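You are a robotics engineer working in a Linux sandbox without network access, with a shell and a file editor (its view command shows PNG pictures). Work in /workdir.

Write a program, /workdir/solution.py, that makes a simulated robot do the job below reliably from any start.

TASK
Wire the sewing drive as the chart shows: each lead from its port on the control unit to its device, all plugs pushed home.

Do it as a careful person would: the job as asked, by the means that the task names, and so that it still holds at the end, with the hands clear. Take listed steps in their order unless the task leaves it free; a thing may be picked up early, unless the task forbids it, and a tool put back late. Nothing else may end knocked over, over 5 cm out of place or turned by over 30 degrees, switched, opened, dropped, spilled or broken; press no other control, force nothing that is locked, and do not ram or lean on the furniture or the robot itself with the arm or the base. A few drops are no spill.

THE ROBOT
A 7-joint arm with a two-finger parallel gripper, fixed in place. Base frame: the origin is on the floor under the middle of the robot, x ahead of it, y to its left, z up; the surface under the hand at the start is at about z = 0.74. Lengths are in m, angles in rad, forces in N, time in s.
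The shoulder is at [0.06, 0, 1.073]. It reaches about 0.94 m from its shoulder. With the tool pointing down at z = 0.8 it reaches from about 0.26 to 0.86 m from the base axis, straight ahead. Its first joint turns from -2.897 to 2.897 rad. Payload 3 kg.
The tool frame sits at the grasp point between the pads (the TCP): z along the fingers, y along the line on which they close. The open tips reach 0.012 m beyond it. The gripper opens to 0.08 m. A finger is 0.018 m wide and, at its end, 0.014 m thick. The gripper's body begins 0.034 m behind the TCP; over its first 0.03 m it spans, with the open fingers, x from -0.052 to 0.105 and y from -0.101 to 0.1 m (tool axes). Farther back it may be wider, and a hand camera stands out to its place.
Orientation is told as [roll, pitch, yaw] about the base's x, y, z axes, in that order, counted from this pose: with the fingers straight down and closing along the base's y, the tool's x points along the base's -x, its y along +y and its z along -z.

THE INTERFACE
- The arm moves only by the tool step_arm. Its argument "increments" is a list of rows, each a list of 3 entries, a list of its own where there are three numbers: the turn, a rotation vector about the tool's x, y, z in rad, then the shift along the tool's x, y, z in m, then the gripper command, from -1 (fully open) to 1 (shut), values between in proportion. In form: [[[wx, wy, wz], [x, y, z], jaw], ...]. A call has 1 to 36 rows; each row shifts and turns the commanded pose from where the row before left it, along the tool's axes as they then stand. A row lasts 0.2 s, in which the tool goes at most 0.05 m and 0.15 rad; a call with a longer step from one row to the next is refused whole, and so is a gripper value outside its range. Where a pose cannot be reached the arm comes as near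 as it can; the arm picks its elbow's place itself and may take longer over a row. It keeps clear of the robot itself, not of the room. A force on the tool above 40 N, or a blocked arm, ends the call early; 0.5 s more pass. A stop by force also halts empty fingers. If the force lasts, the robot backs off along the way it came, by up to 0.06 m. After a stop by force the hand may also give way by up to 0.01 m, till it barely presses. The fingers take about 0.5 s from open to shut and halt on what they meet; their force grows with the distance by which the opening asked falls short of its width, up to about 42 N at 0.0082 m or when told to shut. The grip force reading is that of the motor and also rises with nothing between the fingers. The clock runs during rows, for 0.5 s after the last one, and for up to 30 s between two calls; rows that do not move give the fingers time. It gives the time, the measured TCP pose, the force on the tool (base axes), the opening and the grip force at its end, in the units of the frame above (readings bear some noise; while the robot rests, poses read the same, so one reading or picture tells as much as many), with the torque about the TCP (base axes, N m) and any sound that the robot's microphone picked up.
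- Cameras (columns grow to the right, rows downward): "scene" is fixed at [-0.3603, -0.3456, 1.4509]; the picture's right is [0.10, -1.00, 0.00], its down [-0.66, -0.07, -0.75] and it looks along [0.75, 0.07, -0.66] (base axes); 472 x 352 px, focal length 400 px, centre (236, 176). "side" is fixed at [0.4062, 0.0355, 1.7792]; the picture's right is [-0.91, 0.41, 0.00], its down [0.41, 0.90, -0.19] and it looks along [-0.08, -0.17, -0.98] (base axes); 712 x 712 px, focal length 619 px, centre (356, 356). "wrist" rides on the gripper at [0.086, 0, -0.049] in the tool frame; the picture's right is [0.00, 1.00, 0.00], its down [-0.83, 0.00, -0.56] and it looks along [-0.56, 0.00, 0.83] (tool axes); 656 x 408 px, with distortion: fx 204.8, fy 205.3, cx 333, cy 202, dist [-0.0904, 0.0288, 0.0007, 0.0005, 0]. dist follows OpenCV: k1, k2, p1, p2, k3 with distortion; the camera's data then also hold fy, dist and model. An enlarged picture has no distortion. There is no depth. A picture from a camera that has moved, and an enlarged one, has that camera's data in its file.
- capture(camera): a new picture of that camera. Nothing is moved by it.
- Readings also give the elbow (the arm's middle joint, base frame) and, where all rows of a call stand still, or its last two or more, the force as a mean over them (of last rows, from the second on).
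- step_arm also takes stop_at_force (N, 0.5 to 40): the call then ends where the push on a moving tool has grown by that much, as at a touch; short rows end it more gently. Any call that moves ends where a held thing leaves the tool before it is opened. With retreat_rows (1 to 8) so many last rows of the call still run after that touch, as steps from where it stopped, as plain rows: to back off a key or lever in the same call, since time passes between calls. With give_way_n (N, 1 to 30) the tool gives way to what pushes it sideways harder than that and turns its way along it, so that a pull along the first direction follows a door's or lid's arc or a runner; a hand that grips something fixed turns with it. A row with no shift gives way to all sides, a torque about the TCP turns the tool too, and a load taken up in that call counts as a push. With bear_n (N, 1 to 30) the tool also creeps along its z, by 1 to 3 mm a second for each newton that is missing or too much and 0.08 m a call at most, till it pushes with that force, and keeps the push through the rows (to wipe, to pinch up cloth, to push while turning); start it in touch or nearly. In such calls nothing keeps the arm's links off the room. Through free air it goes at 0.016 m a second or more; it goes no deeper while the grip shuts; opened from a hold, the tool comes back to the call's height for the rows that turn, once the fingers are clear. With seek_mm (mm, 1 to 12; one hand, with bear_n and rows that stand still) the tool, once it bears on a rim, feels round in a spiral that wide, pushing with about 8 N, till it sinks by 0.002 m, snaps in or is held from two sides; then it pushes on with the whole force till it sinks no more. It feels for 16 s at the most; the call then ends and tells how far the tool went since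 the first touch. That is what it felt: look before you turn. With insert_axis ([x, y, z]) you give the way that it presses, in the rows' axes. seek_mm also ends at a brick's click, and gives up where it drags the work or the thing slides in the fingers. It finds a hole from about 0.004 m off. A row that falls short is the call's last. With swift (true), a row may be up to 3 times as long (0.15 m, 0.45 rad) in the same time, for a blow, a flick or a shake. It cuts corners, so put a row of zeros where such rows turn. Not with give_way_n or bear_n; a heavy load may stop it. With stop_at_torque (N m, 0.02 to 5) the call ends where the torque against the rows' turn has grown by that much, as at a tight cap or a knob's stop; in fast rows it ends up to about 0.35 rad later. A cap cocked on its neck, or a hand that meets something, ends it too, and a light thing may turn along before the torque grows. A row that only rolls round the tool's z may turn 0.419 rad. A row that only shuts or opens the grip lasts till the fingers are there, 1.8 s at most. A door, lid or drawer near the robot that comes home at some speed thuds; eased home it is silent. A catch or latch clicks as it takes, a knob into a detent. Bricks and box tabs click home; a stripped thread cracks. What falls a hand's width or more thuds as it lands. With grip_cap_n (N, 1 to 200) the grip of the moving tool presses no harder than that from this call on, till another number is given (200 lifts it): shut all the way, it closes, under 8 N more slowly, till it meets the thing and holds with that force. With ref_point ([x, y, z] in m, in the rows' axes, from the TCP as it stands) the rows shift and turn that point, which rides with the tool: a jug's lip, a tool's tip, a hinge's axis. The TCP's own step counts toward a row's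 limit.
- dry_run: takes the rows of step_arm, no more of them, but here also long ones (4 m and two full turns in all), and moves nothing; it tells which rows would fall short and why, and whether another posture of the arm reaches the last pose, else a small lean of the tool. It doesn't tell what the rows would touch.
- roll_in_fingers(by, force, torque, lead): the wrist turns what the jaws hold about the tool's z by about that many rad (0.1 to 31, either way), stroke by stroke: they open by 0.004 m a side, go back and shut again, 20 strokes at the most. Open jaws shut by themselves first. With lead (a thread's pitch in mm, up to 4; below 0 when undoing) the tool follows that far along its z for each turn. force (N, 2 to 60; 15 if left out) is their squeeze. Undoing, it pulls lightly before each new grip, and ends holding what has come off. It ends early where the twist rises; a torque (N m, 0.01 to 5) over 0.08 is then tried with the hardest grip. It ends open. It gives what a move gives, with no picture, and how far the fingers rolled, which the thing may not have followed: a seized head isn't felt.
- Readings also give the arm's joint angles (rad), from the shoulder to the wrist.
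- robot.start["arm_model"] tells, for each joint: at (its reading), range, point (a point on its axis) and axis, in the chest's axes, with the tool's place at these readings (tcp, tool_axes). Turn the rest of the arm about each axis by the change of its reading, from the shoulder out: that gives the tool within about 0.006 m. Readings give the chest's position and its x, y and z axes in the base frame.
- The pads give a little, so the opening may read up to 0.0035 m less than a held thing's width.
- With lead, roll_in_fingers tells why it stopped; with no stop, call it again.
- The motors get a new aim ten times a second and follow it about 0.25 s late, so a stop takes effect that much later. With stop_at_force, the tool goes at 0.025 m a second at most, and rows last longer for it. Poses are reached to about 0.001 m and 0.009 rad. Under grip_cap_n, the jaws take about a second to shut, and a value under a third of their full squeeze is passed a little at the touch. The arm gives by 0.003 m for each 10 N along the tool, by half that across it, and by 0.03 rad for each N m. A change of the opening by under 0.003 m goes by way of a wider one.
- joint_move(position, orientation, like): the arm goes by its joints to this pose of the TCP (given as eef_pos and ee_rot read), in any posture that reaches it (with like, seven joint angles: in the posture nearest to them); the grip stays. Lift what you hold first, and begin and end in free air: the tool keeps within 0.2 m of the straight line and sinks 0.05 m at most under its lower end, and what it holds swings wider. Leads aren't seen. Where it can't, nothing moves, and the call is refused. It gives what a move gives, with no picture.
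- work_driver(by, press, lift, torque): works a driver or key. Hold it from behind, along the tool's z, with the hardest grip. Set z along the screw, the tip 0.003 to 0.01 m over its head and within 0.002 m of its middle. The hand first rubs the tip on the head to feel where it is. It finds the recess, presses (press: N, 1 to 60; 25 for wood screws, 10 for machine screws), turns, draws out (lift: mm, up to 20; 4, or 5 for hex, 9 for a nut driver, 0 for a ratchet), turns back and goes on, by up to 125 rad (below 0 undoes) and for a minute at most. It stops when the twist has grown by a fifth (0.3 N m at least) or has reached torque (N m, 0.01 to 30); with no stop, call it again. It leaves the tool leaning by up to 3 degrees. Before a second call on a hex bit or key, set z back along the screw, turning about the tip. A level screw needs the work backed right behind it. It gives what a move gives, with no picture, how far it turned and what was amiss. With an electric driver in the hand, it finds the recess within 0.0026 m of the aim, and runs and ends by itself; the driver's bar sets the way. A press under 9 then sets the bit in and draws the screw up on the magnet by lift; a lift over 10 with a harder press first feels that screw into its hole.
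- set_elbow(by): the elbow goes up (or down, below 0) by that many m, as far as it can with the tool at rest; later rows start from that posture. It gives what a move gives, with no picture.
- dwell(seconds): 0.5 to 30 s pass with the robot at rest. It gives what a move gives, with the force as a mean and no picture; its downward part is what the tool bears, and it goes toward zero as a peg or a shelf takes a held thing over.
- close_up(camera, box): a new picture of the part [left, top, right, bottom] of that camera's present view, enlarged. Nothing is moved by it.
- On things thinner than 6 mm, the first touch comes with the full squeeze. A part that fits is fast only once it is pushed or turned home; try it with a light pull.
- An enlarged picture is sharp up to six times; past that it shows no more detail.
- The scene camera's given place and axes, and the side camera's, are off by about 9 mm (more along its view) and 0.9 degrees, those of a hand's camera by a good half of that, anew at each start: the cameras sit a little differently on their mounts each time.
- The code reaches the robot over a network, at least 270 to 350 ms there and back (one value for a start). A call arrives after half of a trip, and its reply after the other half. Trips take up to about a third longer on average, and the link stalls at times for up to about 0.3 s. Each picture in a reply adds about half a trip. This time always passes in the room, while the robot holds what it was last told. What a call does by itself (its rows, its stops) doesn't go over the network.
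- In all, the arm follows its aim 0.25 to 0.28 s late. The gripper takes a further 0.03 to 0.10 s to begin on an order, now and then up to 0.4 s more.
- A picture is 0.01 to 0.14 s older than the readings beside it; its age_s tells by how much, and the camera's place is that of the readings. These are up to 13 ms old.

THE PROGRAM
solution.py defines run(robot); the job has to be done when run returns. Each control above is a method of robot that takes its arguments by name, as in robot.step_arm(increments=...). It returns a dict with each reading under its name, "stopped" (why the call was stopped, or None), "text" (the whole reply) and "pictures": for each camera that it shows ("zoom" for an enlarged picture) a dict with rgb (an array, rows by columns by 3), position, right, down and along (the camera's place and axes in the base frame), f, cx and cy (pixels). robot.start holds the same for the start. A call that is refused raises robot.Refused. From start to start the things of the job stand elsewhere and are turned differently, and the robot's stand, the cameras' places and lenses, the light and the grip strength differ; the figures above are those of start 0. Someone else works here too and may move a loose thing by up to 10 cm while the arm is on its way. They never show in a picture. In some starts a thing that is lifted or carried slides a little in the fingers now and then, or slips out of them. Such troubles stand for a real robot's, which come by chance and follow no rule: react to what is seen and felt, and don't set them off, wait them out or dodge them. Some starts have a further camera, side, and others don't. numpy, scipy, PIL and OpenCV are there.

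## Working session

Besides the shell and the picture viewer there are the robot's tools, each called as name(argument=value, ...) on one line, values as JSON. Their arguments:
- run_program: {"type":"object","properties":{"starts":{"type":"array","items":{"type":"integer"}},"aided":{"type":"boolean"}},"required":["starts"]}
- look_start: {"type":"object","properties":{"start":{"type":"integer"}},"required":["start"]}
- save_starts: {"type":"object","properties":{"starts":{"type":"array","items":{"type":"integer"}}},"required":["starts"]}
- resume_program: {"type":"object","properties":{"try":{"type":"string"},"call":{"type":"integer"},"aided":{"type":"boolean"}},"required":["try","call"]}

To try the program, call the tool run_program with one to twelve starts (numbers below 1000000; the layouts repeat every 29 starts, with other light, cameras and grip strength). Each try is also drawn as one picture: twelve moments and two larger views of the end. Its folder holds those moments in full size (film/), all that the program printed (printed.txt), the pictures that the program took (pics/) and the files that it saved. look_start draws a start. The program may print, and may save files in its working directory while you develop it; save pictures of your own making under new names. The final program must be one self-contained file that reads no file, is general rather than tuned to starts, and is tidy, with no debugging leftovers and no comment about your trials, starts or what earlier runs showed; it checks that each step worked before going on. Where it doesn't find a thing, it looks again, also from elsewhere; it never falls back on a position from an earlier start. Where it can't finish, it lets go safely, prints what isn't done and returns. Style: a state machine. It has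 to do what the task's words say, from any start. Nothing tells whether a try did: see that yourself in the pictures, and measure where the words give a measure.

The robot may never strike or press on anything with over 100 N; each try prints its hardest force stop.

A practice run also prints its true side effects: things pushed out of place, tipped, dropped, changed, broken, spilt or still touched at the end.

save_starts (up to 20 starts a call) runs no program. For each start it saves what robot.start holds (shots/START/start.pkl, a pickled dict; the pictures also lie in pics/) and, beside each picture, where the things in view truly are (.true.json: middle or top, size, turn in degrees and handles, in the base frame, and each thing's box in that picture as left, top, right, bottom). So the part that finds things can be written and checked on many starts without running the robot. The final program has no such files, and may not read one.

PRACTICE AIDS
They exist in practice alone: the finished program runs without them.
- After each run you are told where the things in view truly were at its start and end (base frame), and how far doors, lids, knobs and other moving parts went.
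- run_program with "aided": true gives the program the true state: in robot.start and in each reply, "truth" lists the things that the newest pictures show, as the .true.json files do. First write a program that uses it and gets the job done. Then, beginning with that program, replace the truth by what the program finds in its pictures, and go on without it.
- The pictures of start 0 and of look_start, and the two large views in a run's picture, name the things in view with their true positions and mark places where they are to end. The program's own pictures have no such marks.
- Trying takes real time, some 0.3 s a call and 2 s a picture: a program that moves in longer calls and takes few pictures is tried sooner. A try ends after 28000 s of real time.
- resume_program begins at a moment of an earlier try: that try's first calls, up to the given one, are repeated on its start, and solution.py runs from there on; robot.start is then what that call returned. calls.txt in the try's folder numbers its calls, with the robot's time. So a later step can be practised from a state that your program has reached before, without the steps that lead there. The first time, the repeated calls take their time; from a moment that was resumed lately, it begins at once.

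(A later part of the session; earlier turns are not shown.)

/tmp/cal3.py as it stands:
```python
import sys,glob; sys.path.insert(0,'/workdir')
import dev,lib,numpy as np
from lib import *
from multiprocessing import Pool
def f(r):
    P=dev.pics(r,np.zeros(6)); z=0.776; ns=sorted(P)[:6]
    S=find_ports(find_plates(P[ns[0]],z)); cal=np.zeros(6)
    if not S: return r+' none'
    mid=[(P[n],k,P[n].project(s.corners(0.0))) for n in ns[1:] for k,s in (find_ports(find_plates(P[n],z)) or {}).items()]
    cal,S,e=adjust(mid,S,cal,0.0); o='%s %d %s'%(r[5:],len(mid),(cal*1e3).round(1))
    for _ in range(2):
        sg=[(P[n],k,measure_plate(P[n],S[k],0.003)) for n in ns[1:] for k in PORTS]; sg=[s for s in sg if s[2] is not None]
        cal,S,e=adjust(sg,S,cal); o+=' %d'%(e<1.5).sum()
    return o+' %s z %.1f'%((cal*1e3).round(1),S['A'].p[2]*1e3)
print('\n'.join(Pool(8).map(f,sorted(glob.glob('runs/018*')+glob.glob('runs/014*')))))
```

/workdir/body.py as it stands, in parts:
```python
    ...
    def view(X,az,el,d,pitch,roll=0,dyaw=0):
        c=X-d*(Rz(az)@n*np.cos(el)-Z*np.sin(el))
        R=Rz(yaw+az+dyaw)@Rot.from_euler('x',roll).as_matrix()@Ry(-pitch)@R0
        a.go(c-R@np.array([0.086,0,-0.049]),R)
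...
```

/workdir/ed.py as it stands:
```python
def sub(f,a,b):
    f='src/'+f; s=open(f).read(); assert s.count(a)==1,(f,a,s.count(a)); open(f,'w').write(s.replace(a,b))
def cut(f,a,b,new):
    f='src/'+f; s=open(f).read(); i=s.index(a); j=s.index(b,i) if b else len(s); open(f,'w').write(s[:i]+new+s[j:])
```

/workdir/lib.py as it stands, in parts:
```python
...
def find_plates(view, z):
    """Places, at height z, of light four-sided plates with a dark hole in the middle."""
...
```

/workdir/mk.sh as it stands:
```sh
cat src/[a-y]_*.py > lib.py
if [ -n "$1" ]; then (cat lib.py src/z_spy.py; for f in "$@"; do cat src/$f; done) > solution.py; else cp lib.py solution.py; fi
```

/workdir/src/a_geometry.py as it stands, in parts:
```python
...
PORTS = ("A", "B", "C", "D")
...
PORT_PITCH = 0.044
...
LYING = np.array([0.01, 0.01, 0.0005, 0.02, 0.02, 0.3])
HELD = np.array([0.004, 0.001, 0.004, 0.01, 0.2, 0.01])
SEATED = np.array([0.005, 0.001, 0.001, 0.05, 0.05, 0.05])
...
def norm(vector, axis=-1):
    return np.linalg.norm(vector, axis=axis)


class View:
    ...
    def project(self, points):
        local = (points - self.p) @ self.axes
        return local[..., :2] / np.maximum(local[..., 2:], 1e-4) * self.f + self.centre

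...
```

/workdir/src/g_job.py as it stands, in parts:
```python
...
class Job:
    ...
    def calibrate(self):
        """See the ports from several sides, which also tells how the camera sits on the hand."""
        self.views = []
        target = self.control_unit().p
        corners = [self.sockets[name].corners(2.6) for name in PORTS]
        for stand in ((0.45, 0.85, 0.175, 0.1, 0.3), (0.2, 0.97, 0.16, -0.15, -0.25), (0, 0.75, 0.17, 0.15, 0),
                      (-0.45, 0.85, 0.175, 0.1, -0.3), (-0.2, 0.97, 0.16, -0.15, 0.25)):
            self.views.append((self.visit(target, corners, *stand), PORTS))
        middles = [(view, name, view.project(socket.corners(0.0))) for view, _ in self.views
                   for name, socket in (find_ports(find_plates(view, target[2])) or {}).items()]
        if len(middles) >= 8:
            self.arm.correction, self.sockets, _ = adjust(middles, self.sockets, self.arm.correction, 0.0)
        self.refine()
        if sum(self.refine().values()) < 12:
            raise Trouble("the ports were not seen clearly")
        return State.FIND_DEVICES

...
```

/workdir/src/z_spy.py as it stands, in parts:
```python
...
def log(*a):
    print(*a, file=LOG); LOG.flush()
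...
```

View /workdir/v/a.jpg

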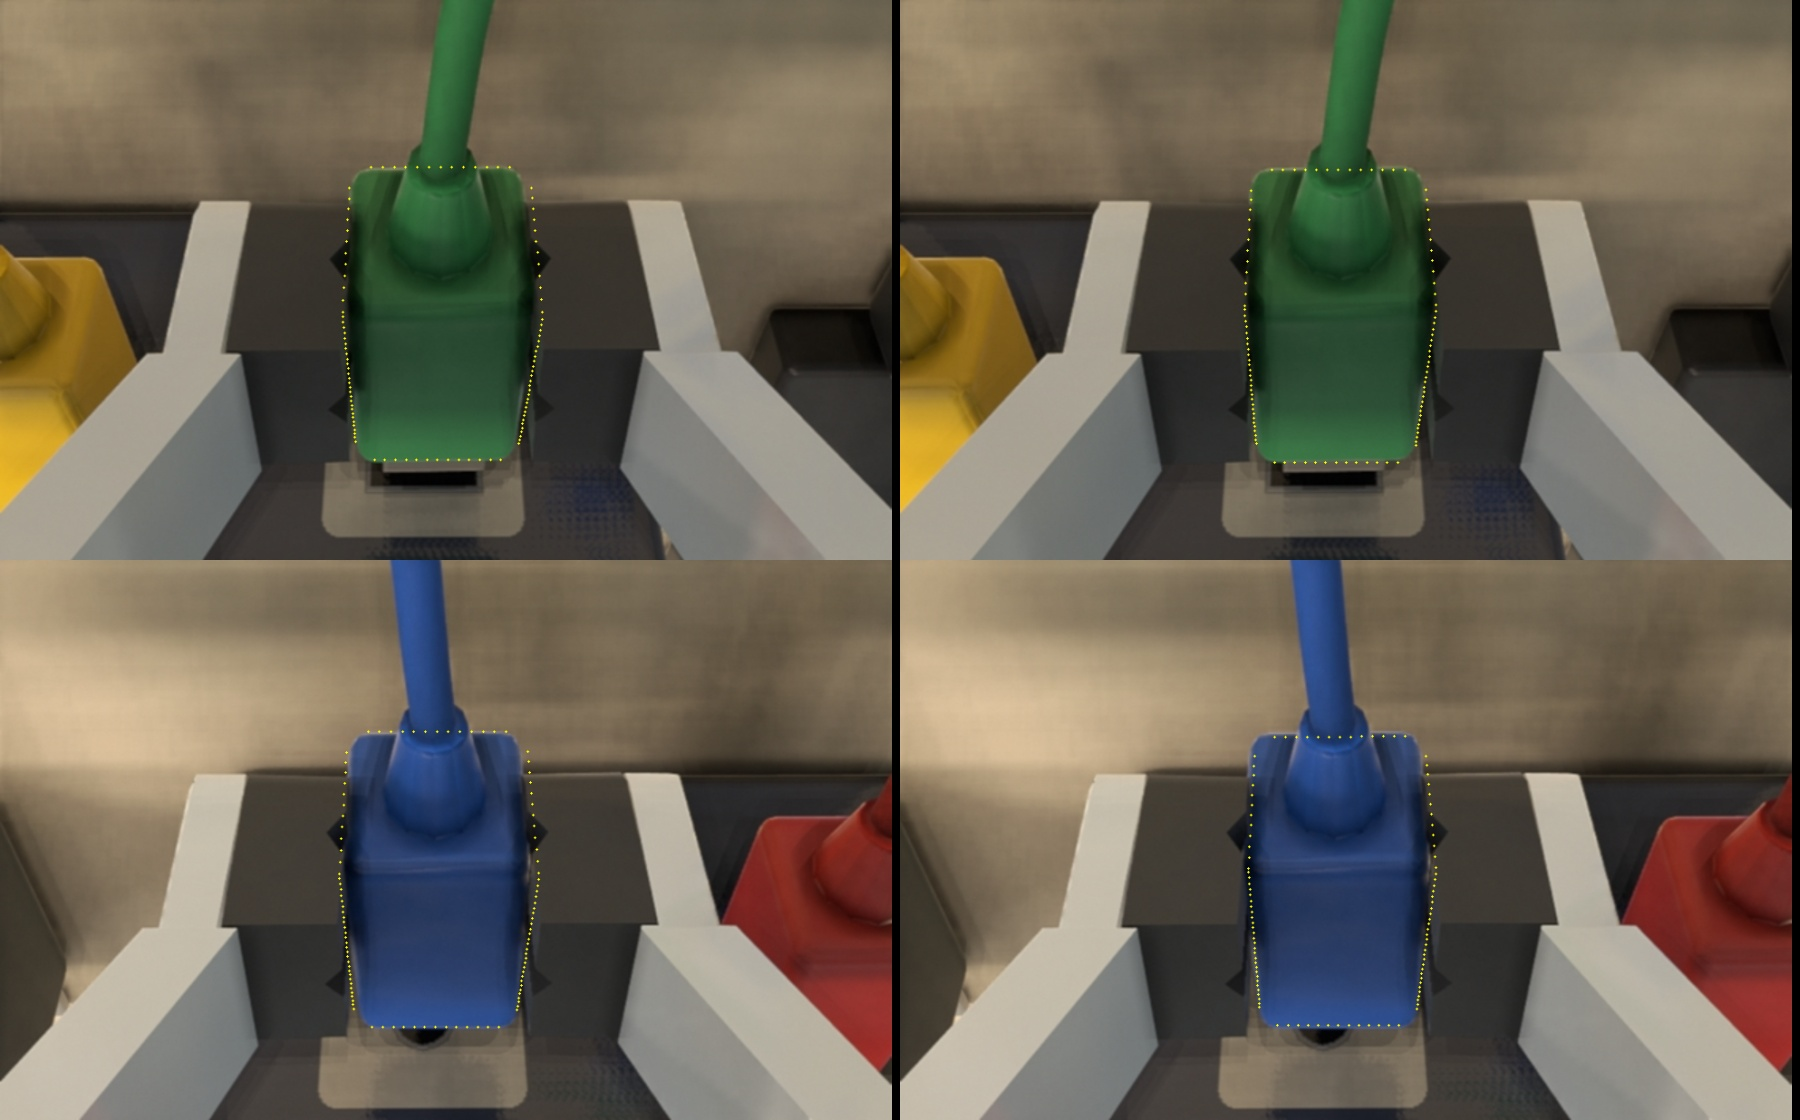

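```bash
cd /workdir; cat > /tmp/hs.py <<'EOF'
import re,glob,sys,numpy as np
for r in sorted(sum([glob.glob('runs/%s*'%a) for a in sys.argv[1:]],[])):
    st=None; out=[]; L=open(r+'/log.txt').read().split('\n'); k=0
    for i,l in enumerate(L):
        if l.startswith('STATE'): st=l.split()[1]; k=0
        m=re.match(r'\s+fit (\w+) met ([\d.]+) at \[(.*?)\] d \[(.*?)\] rot \[(.*?)\]',l)
        if m and st=='ALIGN_PLUG':
            at=np.array(m[3].split(),float); d=np.array(m[4].split(),float); rot=np.array(m[5].split(),float)
            t=re.match(r'\s+truth \[(.*?)\] (\d+)',L[i+1])
            if t:
                e=np.array(t[1].split(),float)-at
                if k==0 or np.abs(d).max()>0.6: out.append('%s%s m%s d(%.1f,%.1f) p%.2f e(%.1f,%.1f) t%s'%('' if k==0 else '+',m[1][0],m[2][1:],d[0],d[2],rot[1],e[0],e[2],t[2]))
            k+=1
    print(r[5:],' | '.join(out))
EOF
python3 /tmp/hs.py 018 014
```

```text
014_start0 r m.87 d(0.4,0.5) p-0.03 e(0.8,0.4) t91 | r m.89 d(0.8,0.6) p-0.01 e(0.8,1.0) t90 | y m.89 d(0.2,0.7) p-0.01 e(-0.2,0.7) t90 | y m.89 d(0.6,0.5) p0.00 e(-1.0,0.6) t89 | b m.89 d(-0.1,0.3) p0.00 e(0.1,-0.4) t89 | b m.88 d(2.5,1.1) p-0.01 e(0.5,0.3) t90 | g m.89 d(-0.0,0.5) p-0.02 e(1.6,0.3) t91 | g m.89 d(-0.5,0.6) p0.00 e(1.7,0.6) t90
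014_start6 r m.86 d(-0.1,-0.1) p-0.02 e(0.2,0.4) t91 | +r m.88 d(-0.2,-1.9) p-0.01 e(0.7,0.1) t90 | r m.88 d(-0.3,0.6) p0.00 e(0.8,0.1) t89 | y m.87 d(-0.3,0.1) p-0.01 e(-1.1,0.2) t90 | y m.87 d(-0.3,-0.1) p-0.01 e(-1.1,0.3) t90 | b m.88 d(-1.3,0.1) p-0.02 e(-1.0,-0.7) t91
014_start8 r m.87 d(-0.6,0.4) p-0.03 e(0.6,0.5) t91 | r m.88 d(-0.3,0.1) p-0.01 e(0.7,0.4) t90 | y m.87 d(-0.3,0.5) p0.01 e(-1.9,0.4) t89 | y m.87 d(-0.6,0.6) p-0.02 e(-1.7,0.2) t91 | b m.88 d(-0.5,0.0) p0.00 e(-1.3,-0.2) t90
018_start10 r m.89 d(0.8,0.4) p-0.00 e(1.2,0.8) t90 | r m.87 d(0.5,-0.1) p-0.01 e(0.8,1.1) t90 | y m.89 d(0.2,0.9) p0.00 e(-0.7,0.6) t89 | y m.87 d(0.5,0.3) p-0.00 e(0.0,1.0) t90 | b m.89 d(-0.8,0.5) p-0.02 e(0.5,0.5) t91 | b m.88 d(0.7,0.5) p0.01 e(0.4,0.4) t89 | g m.89 d(0.2,0.4) p0.00 e(2.0,0.9) t90 | g m.89 d(-0.1,0.6) p-0.01 e(1.6,1.1) t90
018_start11 r m.87 d(0.1,0.1) p-0.00 e(0.3,1.0) t90 | r m.89 d(-0.1,0.1) p-0.01 e(0.2,0.8) t90 | y m.89 d(-0.4,0.4) p-0.03 e(-1.5,0.7) t91 | y m.89 d(0.0,0.3) p-0.01 e(-1.6,0.9) t91 | b m.88 d(-0.4,0.4) p-0.01 e(-0.6,-0.2) t90 | b m.87 d(-0.1,0.4) p-0.02 e(-1.0,-0.1) t91 | g m.89 d(-0.4,0.5) p-0.01 e(1.0,0.4) t91 | g m.93 d(-1.2,0.8) p0.05 e(1.3,0.6) t87
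018_start12 r m.87 d(0.9,0.1) p-0.01 e(0.5,0.2) t90 | r m.89 d(1.0,0.5) p-0.02 e(0.7,0.3) t90 | y m.87 d(0.9,0.5) p-0.03 e(-0.7,0.8) t91 | y m.87 d(0.6,-0.3) p-0.01 e(-1.1,1.1) t90 | b m.85 d(0.6,0.3) p0.00 e(0.2,-0.4) t90 | b m.85 d(-0.2,0.3) p-0.00 e(0.0,-0.2) t90 | g m.87 d(0.4,-0.2) p0.00 e(1.2,0.5) t90 | g m.85 d(2.0,0.3) p0.01 e(1.6,0.4) t89
018_start13 r m.87 d(-0.2,0.5) p-0.01 e(0.5,0.3) t90 | r m.84 d(-0.2,0.9) p-0.03 e(0.8,-0.4) t91 | y m.87 d(-0.7,0.5) p-0.02 e(-1.3,0.5) t91 | y m.87 d(-0.7,0.3) p-0.00 e(-1.0,-0.5) t90 | b m.87 d(-0.7,0.8) p0.00 e(-0.9,-0.5) t90 | b m.88 d(-1.3,-0.7) p-0.06 e(-0.7,-0.5) t94 | g m.87 d(-0.4,0.0) p0.00 e(1.3,0.0) t90 | g m.89 d(-1.1,0.3) p0.01 e(1.2,-0.6) t90
018_start14 r m.85 d(-0.5,0.2) p0.01 e(0.7,0.6) t89 | r m.86 d(-0.4,0.1) p-0.01 e(0.4,0.6) t90 | y m.89 d(-0.3,0.7) p-0.03 e(-1.5,0.6) t91 | y m.85 d(-0.4,0.5) p-0.02 e(-1.9,0.4) t91 | b m.88 d(-0.6,-0.0) p-0.00 e(-1.0,0.6) t90 | b m.76 d(2.0,3.2) p0.04 e(3.9,-2.6) t91 | b m.87 d(-0.2,0.6) p0.01 e(-1.2,-0.2) t89 | g m.87 d(-0.6,0.1) p-0.01 e(0.6,0.0) t90 | g m.76 d(1.7,2.6) p0.05 e(4.8,-1.5) t90
018_start15 
018_start16 r m.87 d(1.0,0.4) p0.00 e(2.3,0.2) t89 | r m.89 d(0.6,0.8) p-0.01 e(1.7,0.8) t90 | y m.89 d(0.3,0.9) p-0.02 e(-0.6,0.5) t91 | y m.85 d(0.5,0.8) p-0.01 e(0.4,1.3) t91 | b m.89 d(0.5,0.6) p-0.01 e(-0.3,0.1) t90 | b m.87 d(1.0,0.7) p-0.01 e(0.6,0.4) t90 | g m.87 d(0.6,0.6) p-0.03 e(1.6,0.8) t92 | g m.84 d(0.2,1.0) p-0.02 e(2.4,0.7) t91
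018_start17 r m.87 d(0.2,0.6) p-0.01 e(1.5,0.4) t90 | r m.89 d(-0.2,0.6) p-0.01 e(1.8,0.4) t90 | y m.89 d(0.3,0.6) p-0.01 e(0.1,1.2) t90 | y m.89 d(-0.4,0.5) p-0.01 e(0.2,0.8) t90 | b m.89 d(0.4,0.4) p0.00 e(0.1,0.5) t90 | b m.88 d(2.2,0.4) p-0.01 e(0.2,1.0) t90 | g m.89 d(-0.3,0.4) p-0.00 e(2.1,0.5) t90 | g m.87 d(1.7,1.0) p0.01 e(2.1,1.2) t89
018_start18 
018_start19 
018_start20 r m.89 d(0.5,-0.0) p-0.01 e(1.6,0.9) t90 | r m.87 d(0.9,0.2) p-0.01 e(1.0,1.4) t90 | y m.87 d(0.7,0.2) p-0.02 e(-0.6,1.2) t90 | y m.87 d(0.5,0.1) p-0.01 e(-0.9,1.3) t90 | b m.89 d(0.3,0.0) p-0.00 e(0.5,0.6) t90 | b m.92 d(-0.2,1.1) p0.09 e(0.2,0.3) t84 | g m.89 d(0.7,0.1) p-0.02 e(2.2,0.7) t90 | g m.89 d(0.8,0.0) p-0.01 e(2.3,0.6) t90
018_start21 
```

```bash
cd /workdir; cat > /tmp/e2.py <<'EOF'
from ed import *
sub('a_geometry.py','HELD = np.array([0.004, 0.001, 0.004, 0.01, 0.2, 0.01])','HELD = np.array([0.006, 0.001, 0.0012, 0.01, 0.06, 0.01])')
cut('g_job.py','        middles = [(view','        if len(middles)','''        middles = [(view, name, view.project(np.tile(plate, (4, 1)))) for view, _ in self.views
                   for plate in find_plates(view, target[2])
                   for name in PORTS if norm(plate - self.sockets[name].p) < 0.45 * PORT_PITCH]
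''')
EOF
python3 /tmp/e2.py; sh mk.sh z_dev5.py; sed -i 's/^    mid=.*/    mid=[(P[n],k,P[n].project(np.tile(q,(4,1)))) for n in ns[1:] for q in find_plates(P[n],z) for k in PORTS if norm(q-S[k].p)<0.45*PORT_PITCH]; dm=max(min(norm(q-S[k].p) for k in PORTS) for n in ns[1:] for q in find_plates(P[n],z))/; s/o=.%s %d %s.%(r\[5:\],len(mid),/o="%s %d %.3f %s"%(r[5:],len(mid),dm,/' /tmp/cal3.py; python3 /tmp/cal3.py
```

```text
014_start0 19 0.004 [-4.  -0.6 -8.1 -2.6  2.   4.4] 19 19 [-3.9 -0.7 -9.3 -2.8  1.8  4.6] z 775.9
014_start6 19 0.003 [-5.5  0.3  2.2  1.2  2.3 -3.2] 18 18 [-5.5  0.1  1.1 -0.   2.6 -2.9] z 776.1
014_start8 18 0.005 [ -0.3   3.3   2.6 -10.8  -7.6   6.6] 18 18 [ -0.4   3.1   1.4 -11.5  -6.7   6. ] z 776.1
018_start10 20 0.004 [ 1.9  0.4  3.6  7.3 -0.7  2.3] 19 19 [ 1.9 -0.   2.4  5.9 -1.3  2. ] z 775.7
018_start11 20 0.010 [  5.8  -8.1  -0.3  -2.1 -12.2 -13.6] 18 18 [  5.8  -8.2  -1.5  -2.5 -11.9 -13.7] z 775.8
018_start12 20 0.004 [-4.6  0.2  1.3  3.9 -7.2  3.6] 18 18 [-4.7  0.2  0.1  4.2 -6.   3.3] z 776.2
018_start13 20 0.002 [-0.7 -0.   0.5  1.9  1.8  3.8] 20 20 [-0.9 -0.3 -0.6  0.5  2.8  3.6] z 776.2
018_start14 18 0.006 [ -2.1   3.1  -3.3 -16.3   2.3   0.6] 17 17 [ -1.9   2.9  -4.3 -16.1   1.6   0.8] z 776.0
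018_start15 20 0.008 [ 1.5 -1.1  7.4  7.5  4.1  7.3] 19 19 [ 1.4 -1.2  6.   7.1  4.7  7.3] z 775.8
018_start16 19 0.002 [-2.2  0.4 -1.8  1.4 -2.9  3.5] 19 19 [-2.3 -0.  -3.  -0.2 -2.6  2.6] z 775.6
018_start17 20 0.003 [-5.2 -3.3 -0.1 -3.2  2.4 -2.3] 18 18 [-5.1 -3.5 -1.2 -3.8  1.9 -2.1] z 775.5
018_start18 20 0.007 [-0.2 -0.4  8.3  3.6  5.  -3.5] 18 18 [-0.3 -0.3  6.9  4.5  5.7 -3.5] z 775.8
018_start19 20 0.006 [ 2.3 -0.5  7.6 10.  -0.7 -3.2] 18 18 [ 2.2 -0.6  6.3  9.3 -0.1 -3.6] z 775.6
018_start20 20 0.004 [ 1.5  0.7  3.3  6.4  4.3 -3.6] 18 18 [ 1.4  0.1  2.1  3.5  4.6 -4.2] z 775.8
018_start21 20 0.006 [  5.8  -3.1  -5.1  -2.4  -5.6 -14. ] 18 18 [  5.7  -2.9  -6.3  -0.9  -5.2 -14. ] z 775.8
```

run_program(starts=[1,2,3,4,5,7,9,22,23,24,25,26], aided=true)

```text
start 1: the program ran to its end; ended at 804 s after 391 calls; force stops 0; side effects: none; picture: runs/019_start1/film.png
truly, at the start (base frame, m): green lead middle [0.317, 0.207, 0.743]; green plug middle [0.318, 0.32, 0.748], turned -37.0 degrees; green plug middle [0.428, 0.239, 0.748], turned -40.0 degrees; yellow lead middle [0.252, 0.343, 0.743]; yellow plug middle [0.217, 0.445, 0.748], turned -19.0 degrees; yellow plug middle [0.344, 0.413, 0.748], turned -21.0 degrees; red lead middle [0.48, 0.067, 0.743]; red plug middle [0.554, 0.152, 0.748], turned -77.0 degrees; red plug middle [0.585, 0.026, 0.748], turned -76.0 degrees; blue lead middle [0.267, 0.343, 0.744]; blue plug middle [0.296, 0.455, 0.748], turned -48.0 degrees; blue plug middle [0.374, 0.349, 0.748], turned -47.0 degrees; pink footbed middle [0.693, 0.021, 0.762], turned -45.0 degrees; heel strap middle [0.802, 0.109, 0.771], turned -45.0 degrees; cork midsole middle [0.757, -0.043, 0.766], turned -45.0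 degrees
truly, at the end (base frame, m): green lead middle [0.266, 0.436, 0.767]; green plug middle [0.248, 0.566, 0.776], turned -45.0 degrees; green plug middle [0.396, 0.418, 0.776], turned -45.0 degrees; yellow lead middle [0.431, 0.264, 0.76]; yellow plug middle [0.425, 0.386, 0.776], turned -45.0 degrees; yellow plug middle [0.554, 0.257, 0.776], turned -45.0 degrees; red lead middle [0.33, 0.368, 0.762]; red plug middle [0.318, 0.495, 0.776], turned -45.0 degrees; red plug middle [0.458, 0.356, 0.776], turned -45.0 degrees; blue lead middle [0.504, 0.197, 0.763]; blue plug middle [0.488, 0.323, 0.777], turned -45.0 degrees; blue plug middle [0.628, 0.183, 0.776], turned -45.0 degrees; pink footbed middle [0.693, 0.021, 0.762], turned -45.0 degrees; heel strap middle [0.802, 0.109, 0.771], turned -45.0 degrees; cork midsole middle [0.757, -0.043, 0.766], turned -45.0 degrees; instep strap middle [0.872, 0.062, 0.774], turned -45.0 degrees
END 8 0 391

start 2: the program ran to its end; ended at 752 s after 374 calls; force stops 0; side effects: none; picture: runs/019_start2/film.png
truly, at the start (base frame, m): green lead middle [0.388, 0.219, 0.744]; green plug middle [0.334, 0.319, 0.748], turned -6.0 degrees; green plug middle [0.463, 0.304, 0.748], turned -6.0 degrees; yellow lead middle [0.126, 0.463, 0.743]; yellow plug middle [0.104, 0.573, 0.748], turned -24.0 degrees; yellow plug middle [0.223, 0.519, 0.748], turned -24.0 degrees; red lead middle [0.391, 0.133, 0.745]; red plug middle [0.411, 0.246, 0.748], turned -44.0 degrees; red plug middle [0.5, 0.153, 0.748], turned -43.0 degrees; blue lead middle [0.319, 0.29, 0.743]; blue plug middle [0.294, 0.399, 0.748], turned -23.0 degrees; blue plug middle [0.414, 0.348, 0.748], turned -23.0 degrees
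truly, at the end (base frame, m): green lead middle [0.231, 0.472, 0.766]; green plug middle [0.212, 0.601, 0.776], turned -45.0 degrees; green plug middle [0.36, 0.454, 0.776], turned -45.0 degrees; yellow lead middle [0.395, 0.299, 0.764]; yellow plug middle [0.39, 0.421, 0.776], turned -45.0 degrees; yellow plug middle [0.519, 0.293, 0.776], turned -45.0 degrees; red lead middle [0.295, 0.404, 0.763]; red plug middle [0.283, 0.531, 0.776], turned -45.0 degrees; red plug middle [0.422, 0.391, 0.776], turned -45.0 degrees; blue lead middle [0.466, 0.232, 0.766]; blue plug middle [0.452, 0.359, 0.776], turned -45.0 degrees; blue plug middle [0.593, 0.218, 0.776], turned -45.0 degrees; pink footbed middle [0.657, 0.057, 0.762], turned -45.0 degrees; heel strap middle [0.767, 0.145, 0.771], turned -45.0 degrees; cork midsole middle [0.721, -0.007, 0.766], turned -45.0 degrees; instep strap middle [0.837, 0.097, 0.774], turned -45.0 degrees
END 8 0 374

start 3: the program ran to its end; ended at 829 s after 424 calls; force stops 0; side effects: none; picture: runs/019_start3/film.png
truly, at the start (base frame, m): green lead middle [0.294, 0.179, 0.745]; green plug middle [0.273, 0.291, 0.748], turned -24.0 degrees; green plug middle [0.392, 0.237, 0.748], turned -25.0 degrees; yellow lead middle [0.235, 0.286, 0.744]; yellow plug middle [0.186, 0.383, 0.748], turned -12.0 degrees; yellow plug middle [0.316, 0.366, 0.748], turned -11.0 degrees; red lead middle [0.442, 0.052, 0.743]; red plug middle [0.525, 0.128, 0.748], turned -82.0 degrees; red plug middle [0.543, 0.0, 0.748], turned -82.0 degrees; blue lead middle [0.242, 0.236, 0.743]; blue plug middle [0.231, 0.347, 0.748], turned -31.0 degrees; blue plug middle [0.344, 0.281, 0.748], turned -29.0 degrees;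 wiring chart middle [0.559, 0.582, 0.873], turned -55.0 degrees
truly, at the end (base frame, m): green lead middle [0.23, 0.401, 0.769]; green plug middle [0.213, 0.53, 0.776], turned -45.0 degrees; green plug middle [0.36, 0.383, 0.776], turned -45.0 degrees; yellow lead middle [0.396, 0.229, 0.761]; yellow plug middle [0.39, 0.35, 0.776], turned -45.0 degrees; yellow plug middle [0.519, 0.222, 0.776], turned -45.0 degrees; red lead middle [0.295, 0.333, 0.762]; red plug middle [0.283, 0.46, 0.776], turned -45.0 degrees; red plug middle [0.422, 0.321, 0.776], turned -45.0 degrees; blue lead middle [0.466, 0.163, 0.763]; blue plug middle [0.452, 0.288, 0.776], turned -45.0 degrees; blue plug middle [0.593, 0.148, 0.776], turned -45.0 degrees; pink footbed middle [0.657, -0.014, 0.762], turned -45.0 degrees; heel strap middle [0.767, 0.074, 0.771], turned -45.0 degrees; cork midsole middle [0.721, -0.078, 0.766], turned -45.0 degrees; instep strap middle [0.837, 0.026, 0.774], turned -45.0 degrees
END 8 0 424

start 4: the program ran to its end; ended at 730 s after 383 calls; force stops 0; side effects: none; picture: runs/019_start4/film.png
truly, at the start (base frame, m): green lead middle [0.221, 0.25, 0.743]; green plug middle [0.294, 0.329, 0.748], turned -80.0 degrees; green plug middle [0.329, 0.213, 0.748], turned -76.0 degrees; yellow lead middle [0.096, 0.372, 0.745]; yellow plug middle [0.092, 0.482, 0.748], turned -33.0 degrees; yellow plug middle [0.202, 0.413, 0.748], turned -35.0 degrees; red lead middle [0.418, 0.052, 0.743]; red plug middle [0.373, 0.155, 0.748], turned -12.0 degrees; red plug middle [0.501, 0.129, 0.748], turned -12.0 degrees; blue lead middle [0.148, 0.346, 0.744]; blue plug middle [0.168, 0.462, 0.748], turned -38.0 degrees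; blue plug middle [0.24, 0.372, 0.748], turned -31.0 degrees
truly, at the end (base frame, m): green lead middle [0.159, 0.472, 0.767]; green plug middle [0.142, 0.601, 0.776], turned -45.0 degrees; green plug middle [0.29, 0.454, 0.776], turned -45.0 degrees; yellow lead middle [0.325, 0.299, 0.764]; yellow plug middle [0.319, 0.421, 0.776], turned -45.0 degrees; yellow plug middle [0.448, 0.293, 0.776], turned -45.0 degrees; red lead middle [0.224, 0.403, 0.764]; red plug middle [0.212, 0.531, 0.776], turned -45.0 degrees; red plug middle [0.352, 0.391, 0.776], turned -45.0 degrees; blue lead middle [0.395, 0.232, 0.766]; blue plug middle [0.382, 0.359, 0.776], turned -45.0 degrees; blue plug middle [0.522, 0.218, 0.776], turned -45.0 degrees; pink footbed middle [0.587, 0.057, 0.762], turned -45.0 degrees; heel strap middle [0.696, 0.145, 0.771], turned -45.0 degrees; cork midsole middle [0.651, -0.007, 0.766], turned -45.0 degrees; instep strap middle [0.766, 0.097, 0.774], turned -45.0 degrees
END 8 0 383

start 5: the program ran to its end; ended at 710 s after 376 calls; force stops 1, the hardest at 40 N; side effects: none; picture: runs/019_start5/film.png
truly, at the start (base frame, m): green lead middle [0.413, 0.16, 0.744]; green plug middle [0.379, 0.267, 0.748], turned -17.0 degrees; green plug middle [0.505, 0.229, 0.748], turned -20.0 degrees; yellow lead middle [0.097, 0.492, 0.743]; yellow plug middle [0.162, 0.583, 0.748], turned -71.0 degrees; yellow plug middle [0.204, 0.46, 0.748], turned -71.0 degrees; red lead middle [0.501, 0.131, 0.743]; red plug middle [0.577, 0.216, 0.748], turned -78.0 degrees; red plug middle [0.605, 0.089, 0.748], turned -75.0 degrees; blue lead middle [0.301, 0.209, 0.744]; blue plug middle [0.32, 0.321, 0.748], turned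 -44.0 degrees; blue plug middle [0.416, 0.219, 0.748], turned -51.0 degrees
truly, at the end (base frame, m): green lead middle [0.266, 0.436, 0.767]; green plug middle [0.248, 0.566, 0.776], turned -45.0 degrees; green plug middle [0.395, 0.418, 0.776], turned -45.0 degrees; yellow lead middle [0.431, 0.263, 0.764]; yellow plug middle [0.425, 0.386, 0.776], turned -45.0 degrees; yellow plug middle [0.554, 0.257, 0.776], turned -45.0 degrees; red lead middle [0.33, 0.368, 0.763]; red plug middle [0.319, 0.495, 0.776], turned -45.0 degrees; red plug middle [0.458, 0.356, 0.776], turned -45.0 degrees; blue lead middle [0.503, 0.196, 0.766]; blue plug middle [0.488, 0.324, 0.776], turned -45.0 degrees; blue plug middle [0.628, 0.183, 0.776], turned -45.0 degrees; pink footbed middle [0.693, 0.021, 0.762], turned -45.0 degrees; heel strap middle [0.802, 0.109, 0.771], turned -45.0 degrees; cork midsole middle [0.757, -0.043, 0.766], turned -45.0 degrees; instep strap middle [0.872, 0.062, 0.774], turned -45.0 degrees
END 8 0 376

start 7: the program ran to its end; ended at 717 s after 374 calls; force stops 0; side effects: none; picture: runs/019_start7/film.png
truly, at the start (base frame, m): green lead middle [0.307, 0.193, 0.743]; green plug middle [0.348, 0.298, 0.748], turned -56.0 degrees; green plug middle [0.42, 0.19, 0.748], turned -56.0 degrees; yellow lead middle [0.073, 0.372, 0.743]; yellow plug middle [0.035, 0.477, 0.748], turned -16.0 degrees; yellow plug middle [0.16, 0.442, 0.748], turned -16.0 degrees; red lead middle [0.45, 0.021, 0.743]; red plug middle [0.431, 0.132, 0.748], turned -25.0 degrees; red plug middle [0.549, 0.076, 0.748], turned -25.0 degrees; blue lead middle [0.202, 0.301, 0.743]; blue plug middle [0.213, 0.412, 0.748], turned -42.0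 degrees; blue plug middle [0.31, 0.326, 0.748], turned -42.0 degrees; pink footbed middle [0.622, 0.021, 0.762], turned -45.0 degrees; cork midsole middle [0.686, -0.043, 0.766], turned -45.0 degrees; sole board middle [0.686, -0.042, 0.75], turned -45.0 degrees; heel strap middle [0.732, 0.109, 0.771], turned -45.0 degrees
truly, at the end (base frame, m): green lead middle [0.195, 0.436, 0.771]; green plug middle [0.177, 0.566, 0.776], turned -45.0 degrees; green plug middle [0.325, 0.418, 0.776], turned -45.0 degrees; yellow lead middle [0.36, 0.264, 0.764]; yellow plug middle [0.355, 0.386, 0.776], turned -45.0 degrees; yellow plug middle [0.483, 0.257, 0.777], turned -45.0 degrees; red lead middle [0.259, 0.368, 0.763]; red plug middle [0.248, 0.495, 0.776], turned -45.0 degrees; red plug middle [0.387, 0.356, 0.776], turned -45.0 degrees; blue lead middle [0.431, 0.197, 0.765]; blue plug middle [0.417, 0.324, 0.776], turned -45.0 degrees; blue plug middle [0.558, 0.183, 0.776], turned -45.0 degrees; pink footbed middle [0.622, 0.021, 0.762], turned -45.0 degrees; heel strap middle [0.732, 0.109, 0.771], turned -45.0 degrees; cork midsole middle [0.686, -0.043, 0.766], turned -45.0 degrees; instep strap middle [0.801, 0.062, 0.774], turned -45.0 degrees
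END 8 0 374

start 9: the program ran to its end; ended at 812 s after 438 calls; force stops 0; side effects: none; picture: runs/019_start9/film.png
truly, at the start (base frame, m): green lead middle [0.265, 0.264, 0.743]; green plug middle [0.32, 0.363, 0.748], turned -64.0 degrees; green plug middle [0.377, 0.246, 0.748], turned -64.0 degrees; yellow lead middle [0.046, 0.556, 0.743]; yellow plug middle [0.092, 0.657, 0.748], turned -60.0 degrees; yellow plug middle [0.157, 0.544, 0.748], turned -60.0 degrees; red lead middle [0.361, 0.116, 0.743]; red plug middle [0.422, 0.211, 0.748], turned -68.0 degrees; red plug middle [0.471, 0.09, 0.748], turned -68.0 degrees; blue lead middle [0.14, 0.343, 0.743]; blue plug middle [0.147, 0.454, 0.748], turned -40.0 degrees; blue plug middle [0.248, 0.372, 0.748], turned -40.0 degrees; pink footbed middle [0.587, 0.057, 0.762], turned -45.0 degrees; heel strap middle [0.696, 0.145, 0.771], turned -45.0 degrees; cork midsole middle [0.651, -0.007, 0.766], turned -45.0 degrees; sole board middle [0.651, -0.007, 0.75], turned -45.0 degrees
truly, at the end (base frame, m): green lead middle [0.16, 0.472, 0.766]; green plug middle [0.142, 0.601, 0.776], turned -45.0 degrees; green plug middle [0.29, 0.453, 0.776], turned -45.0 degrees; yellow lead middle [0.326, 0.301, 0.759]; yellow plug middle [0.319, 0.421, 0.776], turned -46.0 degrees; yellow plug middle [0.448, 0.292, 0.776], turned -45.0 degrees; red lead middle [0.226, 0.402, 0.76]; red plug middle [0.212, 0.531, 0.776], turned -45.0 degrees; red plug middle [0.351, 0.391, 0.776], turned -46.0 degrees; blue lead middle [0.397, 0.234, 0.76]; blue plug middle [0.381, 0.359, 0.776], turned -45.0 degrees; blue plug middle [0.522, 0.218, 0.776], turned -45.0 degrees; pink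 footbed middle [0.587, 0.057, 0.762], turned -45.0 degrees; heel strap middle [0.696, 0.145, 0.771], turned -45.0 degrees; cork midsole middle [0.651, -0.007, 0.766], turned -45.0 degrees; instep strap middle [0.766, 0.097, 0.774], turned -45.0 degrees
END 8 0 438

start 22: the program ran to its end; ended at 756 s after 395 calls; force stops 0; side effects: none; picture: runs/019_start22/film.png
truly, at the start (base frame, m): green lead middle [0.317, 0.264, 0.743]; green plug middle [0.392, 0.348, 0.748], turned -77.0 degrees; green plug middle [0.422, 0.222, 0.748], turned -77.0 degrees; yellow lead middle [0.107, 0.474, 0.743]; yellow plug middle [0.132, 0.583, 0.748], turned -48.0 degrees; yellow plug middle [0.218, 0.486, 0.748], turned -48.0 degrees; red lead middle [0.441, 0.139, 0.743]; red plug middle [0.52, 0.22, 0.748], turned -79.0 degrees; red plug middle [0.544, 0.092, 0.748], turned -79.0 degrees; blue lead middle [0.248, 0.375, 0.743]; blue plug middle [0.266, 0.485, 0.748], turned -45.0 degrees; blue plug middle [0.358, 0.393, 0.748], turned -45.0 degrees
truly, at the end (base frame, m): green lead middle [0.231, 0.472, 0.766]; green plug middle [0.213, 0.601, 0.776], turned -45.0 degrees; green plug middle [0.36, 0.453, 0.776], turned -45.0 degrees; yellow lead middle [0.396, 0.299, 0.762]; yellow plug middle [0.39, 0.421, 0.776], turned -45.0 degrees; yellow plug middle [0.519, 0.292, 0.776], turned -45.0 degrees; red lead middle [0.295, 0.403, 0.762]; red plug middle [0.283, 0.531, 0.776], turned -45.0 degrees; red plug middle [0.422, 0.391, 0.776], turned -45.0 degrees; blue lead middle [0.467, 0.233, 0.763]; blue plug middle [0.452, 0.359, 0.776], turned -44.0 degrees; blue plug middle [0.593, 0.218, 0.776], turned -45.0 degrees; pink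 footbed middle [0.657, 0.057, 0.762], turned -45.0 degrees; heel strap middle [0.767, 0.145, 0.771], turned -45.0 degrees; cork midsole middle [0.721, -0.007, 0.766], turned -45.0 degrees; instep strap middle [0.837, 0.097, 0.774], turned -45.0 degrees
END 8 0 395

start 23: the program ran to its end; ended at 700 s after 363 calls; force stops 0; side effects: none; picture: runs/019_start23/film.png
truly, at the start (base frame, m): green lead middle [0.358, 0.254, 0.743]; green plug middle [0.395, 0.361, 0.748], turned -55.0 degrees; green plug middle [0.472, 0.255, 0.748], turned -54.0 degrees; yellow lead middle [0.189, 0.521, 0.743]; yellow plug middle [0.252, 0.613, 0.748], turned -70.0 degrees; yellow plug middle [0.297, 0.491, 0.748], turned -70.0 degrees; red lead middle [0.479, 0.063, 0.743]; red plug middle [0.488, 0.175, 0.748], turned -40.0 degrees; red plug middle [0.588, 0.092, 0.748], turned -40.0 degrees; blue lead middle [0.287, 0.278, 0.744]; blue plug middle [0.314, 0.388, 0.748], turned -45.0 degrees; blue plug middle [0.395, 0.291, 0.748], turned -48.0 degrees
truly, at the end (base frame, m): green lead middle [0.301, 0.401, 0.767]; green plug middle [0.283, 0.531, 0.776], turned -45.0 degrees; green plug middle [0.431, 0.383, 0.776], turned -45.0 degrees; yellow lead middle [0.466, 0.228, 0.762]; yellow plug middle [0.461, 0.351, 0.776], turned -45.0 degrees; yellow plug middle [0.59, 0.222, 0.776], turned -45.0 degrees; red lead middle [0.365, 0.333, 0.763]; red plug middle [0.354, 0.46, 0.776], turned -45.0 degrees; red plug middle [0.493, 0.321, 0.776], turned -45.0 degrees; blue lead middle [0.537, 0.162, 0.763]; blue plug middle [0.523, 0.288, 0.776], turned -45.0 degrees; blue plug middle [0.664, 0.148, 0.776], turned -45.0 degrees; pink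 footbed middle [0.728, -0.014, 0.762], turned -45.0 degrees; heel strap middle [0.838, 0.074, 0.771], turned -45.0 degrees; cork midsole middle [0.792, -0.078, 0.766], turned -45.0 degrees; instep strap middle [0.907, 0.026, 0.774], turned -45.0 degrees
END 8 0 363

start 24: the program ran to its end; ended at 853 s after 435 calls; force stops 0; side effects: none; picture: runs/019_start24/film.png
truly, at the start (base frame, m): green lead middle [0.196, -0.195, 0.745]; green plug middle [0.301, -0.239, 0.748], turned -146.0 degrees; green plug middle [0.192, -0.307, 0.748], turned -147.0 degrees; yellow lead middle [0.378, -0.041, 0.743]; yellow plug middle [0.484, -0.077, 0.748], turned -144.0 degrees; yellow plug middle [0.378, -0.153, 0.748], turned -144.0 degrees; red lead middle [0.021, -0.378, 0.743]; red plug middle [0.134, -0.375, 0.748], turned -123.0 degrees; red plug middle [0.062, -0.484, 0.748], turned -123.0 degrees; blue lead middle [0.223, -0.184, 0.743]; blue plug middle [0.328, -0.205, 0.748], turned -139.0 degrees; blue plug middle [0.237, -0.299, 0.748], turned -140.0 degrees
truly, at the end (base frame, m): green lead middle [0.366, -0.196, 0.762]; green plug middle [0.495, -0.177, 0.776], turned -135.0 degrees; green plug middle [0.348, -0.324, 0.776], turned -136.0 degrees; yellow lead middle [0.191, -0.361, 0.761]; yellow plug middle [0.315, -0.355, 0.776], turned -133.0 degrees; yellow plug middle [0.187, -0.483, 0.776], turned -136.0 degrees; red lead middle [0.297, -0.26, 0.759]; red plug middle [0.424, -0.247, 0.776], turned -135.0 degrees; red plug middle [0.285, -0.387, 0.776], turned -135.0 degrees; blue lead middle [0.128, -0.431, 0.762]; blue plug middle [0.253, -0.417, 0.776], turned -135.0 degrees; blue plug middle [0.112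, -0.558, 0.776], turned -135.0 degrees; pink footbed middle [-0.049, -0.622, 0.762], turned -135.0 degrees; heel strap middle [0.039, -0.732, 0.771], turned -135.0 degrees; cork midsole middle [-0.113, -0.686, 0.766], turned -135.0 degrees; instep strap middle [-0.009, -0.801, 0.774], turned -135.0 degrees
END 8 0 435

start 25: the program ran to its end; ended at 811 s after 416 calls; force stops 0; side effects: none; picture: runs/019_start25/film.png
truly, at the start (base frame, m): green lead middle [0.171, -0.288, 0.743]; green plug middle [0.281, -0.314, 0.748], turned -138.0 degrees; green plug middle [0.185, -0.401, 0.748], turned -138.0 degrees; yellow lead middle [0.373, 0.012, 0.743]; yellow plug middle [0.475, -0.034, 0.748], turned -150.0 degrees; yellow plug middle [0.363, -0.099, 0.748], turned -150.0 degrees; red lead middle [0.108, -0.293, 0.744]; red plug middle [0.204, -0.351, 0.748], turned -157.0 degrees; red plug middle [0.085, -0.404, 0.748], turned -155.0 degrees; blue lead middle [0.307, -0.152, 0.743]; blue plug middle [0.421, -0.168, 0.748], turned -136.0 degrees; blue plug middle [0.327, -0.258, 0.748], turned -136.0 degrees; wiring chart middle [0.504, -0.538, 0.873], turned -151.0 degrees; heel strap middle [0.074, -0.696, 0.771], turned -135.0 degrees
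truly, at the end (base frame, m): green lead middle [0.401, -0.16, 0.767]; green plug middle [0.53, -0.142, 0.776], turned -135.0 degrees; green plug middle [0.383, -0.29, 0.776], turned -135.0 degrees; yellow lead middle [0.23, -0.325, 0.76]; yellow plug middle [0.35, -0.319, 0.776], turned -135.0 degrees; yellow plug middle [0.222, -0.448, 0.776], turned -135.0 degrees; red lead middle [0.336, -0.221, 0.762]; red plug middle [0.46, -0.212, 0.776], turned -135.0 degrees; red plug middle [0.321, -0.351, 0.776], turned -136.0 degrees; blue lead middle [0.159, -0.4, 0.761]; blue plug middle [0.288, -0.382, 0.776], turned -135.0 degrees; blue plug middle [0.148, -0.522, 0.776], turned -135.0 degrees; pink footbed middle [-0.014, -0.587, 0.762], turned -135.0 degrees; heel strap middle [0.074, -0.696, 0.771], turned -135.0 degrees; cork midsole middle [-0.078, -0.651, 0.766], turned -135.0 degrees; instep strap middle [0.026, -0.766, 0.774], turned -135.0 degrees
END 8 1 416

start 26: the program ran to its end; ended at 718 s after 370 calls; force stops 0; side effects: none; picture: runs/019_start26/film.png
truly, at the start (base frame, m): green lead middle [0.313, 0.22, 0.743]; green plug middle [0.352, 0.326, 0.748], turned -55.0 degrees; green plug middle [0.426, 0.219, 0.748], turned -55.0 degrees; yellow lead middle [0.109, 0.35, 0.744]; yellow plug middle [0.115, 0.461, 0.748], turned -38.0 degrees; yellow plug middle [0.217, 0.38, 0.748], turned -39.0 degrees; red lead middle [0.485, 0.021, 0.743]; red plug middle [0.464, 0.132, 0.748], turned -24.0 degrees; red plug middle [0.583, 0.078, 0.748], turned -24.0 degrees; blue lead middle [0.198, 0.31, 0.743]; blue plug middle [0.201, 0.421, 0.748], turned -39.0 degrees; blue plug middle [0.306, 0.342, 0.748],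 turned -36.0 degrees
truly, at the end (base frame, m): green lead middle [0.195, 0.437, 0.766]; green plug middle [0.177, 0.566, 0.776], turned -45.0 degrees; green plug middle [0.325, 0.418, 0.776], turned -45.0 degrees; yellow lead middle [0.36, 0.264, 0.763]; yellow plug middle [0.355, 0.386, 0.776], turned -45.0 degrees; yellow plug middle [0.483, 0.257, 0.776], turned -45.0 degrees; red lead middle [0.259, 0.368, 0.763]; red plug middle [0.248, 0.495, 0.776], turned -45.0 degrees; red plug middle [0.387, 0.356, 0.776], turned -45.0 degrees; blue lead middle [0.431, 0.197, 0.764]; blue plug middle [0.417, 0.324, 0.776], turned -45.0 degrees; blue plug middle [0.558, 0.183, 0.776], turned -45.0 degrees; pink footbed middle [0.622, 0.021, 0.762], turned -45.0 degrees; heel strap middle [0.732, 0.109, 0.771], turned -45.0 degrees; cork midsole middle [0.686, -0.043, 0.766], turned -45.0 degrees; instep strap middle [0.801, 0.062, 0.774], turned -45.0 degrees
END 8 0 370
```

```bash
cd /workdir; cat > /tmp/sum.sh <<'EOF'
for d in $(ls -d runs/$1_* | sort -t t -k3 -n); do echo "$(basename $d) clicks $(grep -c 'snap\|click' $d/log.txt) carries $(grep -c 'STATE CARRY' $d/log.txt) spreads $(grep -c 'STATE SPREAD' $d/log.txt) feel $(grep -c 'first touch\|spiral' $d/log.txt) leant $(grep -c leant $d/log.txt) refused $(grep -c REFUSED $d/log.txt) $(grep END $d/log.txt)"; grep TROUBLE $d/log.txt; done
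EOF
sh /tmp/sum.sh 019; cat runs/019*/log.txt | grep -o "\['.*" | sed 's/[0-9.-]\+/N/g' | sort | uniq -c | sort -rn | cut -c1-330 | head -20
```

```text
019_start1 clicks 8 carries 8 spreads 0 feel 0 leant 0 refused 0 END 8 troubles 0 calls 391
019_start2 clicks 8 carries 8 spreads 0 feel 1 leant 0 refused 0 END 8 troubles 0 calls 374
019_start3 clicks 8 carries 10 spreads 0 feel 1 leant 0 refused 0 END 8 troubles 0 calls 424
019_start4 clicks 8 carries 7 spreads 0 feel 1 leant 0 refused 0 END 8 troubles 0 calls 383
019_start5 clicks 8 carries 7 spreads 0 feel 2 leant 0 refused 0 END 8 troubles 0 calls 376
019_start7 clicks 8 carries 7 spreads 0 feel 1 leant 0 refused 0 END 8 troubles 0 calls 374
019_start9 clicks 8 carries 7 spreads 3 feel 3 leant 0 refused 0 END 8 troubles 0 calls 438
019_start22 clicks 8 carries 8 spreads 0 feel 0 leant 0 refused 0 END 8 troubles 0 calls 395
019_start23 clicks 8 carries 7 spreads 0 feel 0 leant 0 refused 0 END 8 troubles 0 calls 363
019_start24 clicks 8 carries 9 spreads 1 feel 3 leant 0 refused 0 END 8 troubles 0 calls 435
019_start25 clicks 8 carries 8 spreads 0 feel 5 leant 0 refused 0 END 8 troubles 1 calls 416
019_start26 clicks 8 carries 7 spreads 0 feel 0 leant 0 refused 0 END 8 troubles 0 calls 370
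    373 ['mean force: [N, N, N]']
    189 ['stops so far: N, the hardest at N N']
     73 ['heard: snap']
     27 ['mean force: [N, N, N]', 'stops so far: N, the hardest at N N']
     15 ['mean force: [N, N, N]', 'the tool went since the first touch: [N, N, N]', 'heard: snap', 'stopped in row N: it sank and bears again, or is held from two sides; the commanded pose is now the measured one']
     12 ['green'] stuck [] []
     12 ['green', 'yellow', 'red', 'blue'] stuck [] []
     12 ['green', 'yellow', 'blue'] stuck [] []
     12 ['green', 'blue'] stuck [] []
      7 ['yellow'] stuck [] [('green', N), ('red', N), ('blue', N), ('red', N)]
      7 ['green', 'yellow', 'blue'] stuck [] [('red', N)]
      6 ['heard: snap', 'stops so far: N, the hardest at N N']
      5 ['green', 'yellow'] stuck [] [('blue', N), ('red', N)]
      4 ['yellow'] stuck [] [('green', N), ('blue', N), ('red', N)]
      4 ['green', 'yellow'] stuck [] [('red', N), ('blue', N), ('red', N)]
      3 ['green'] stuck [] [('yellow', N), ('red', N), ('blue', N)]
      3 ['green', 'yellow', 'red'] stuck [] [('blue', N)]
      3 ['green', 'blue'] stuck [] [('yellow', N), ('red', N)]
      2 ['yellow', 'red'] stuck [] [('green', N), ('blue', N)]
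      2 ['stops so far: N, the hardest at N N', "stopped in row N: the force on the tool changed by as much as was asked; the commanded pose now lies on the row's line, as far along as the tool got"]
```

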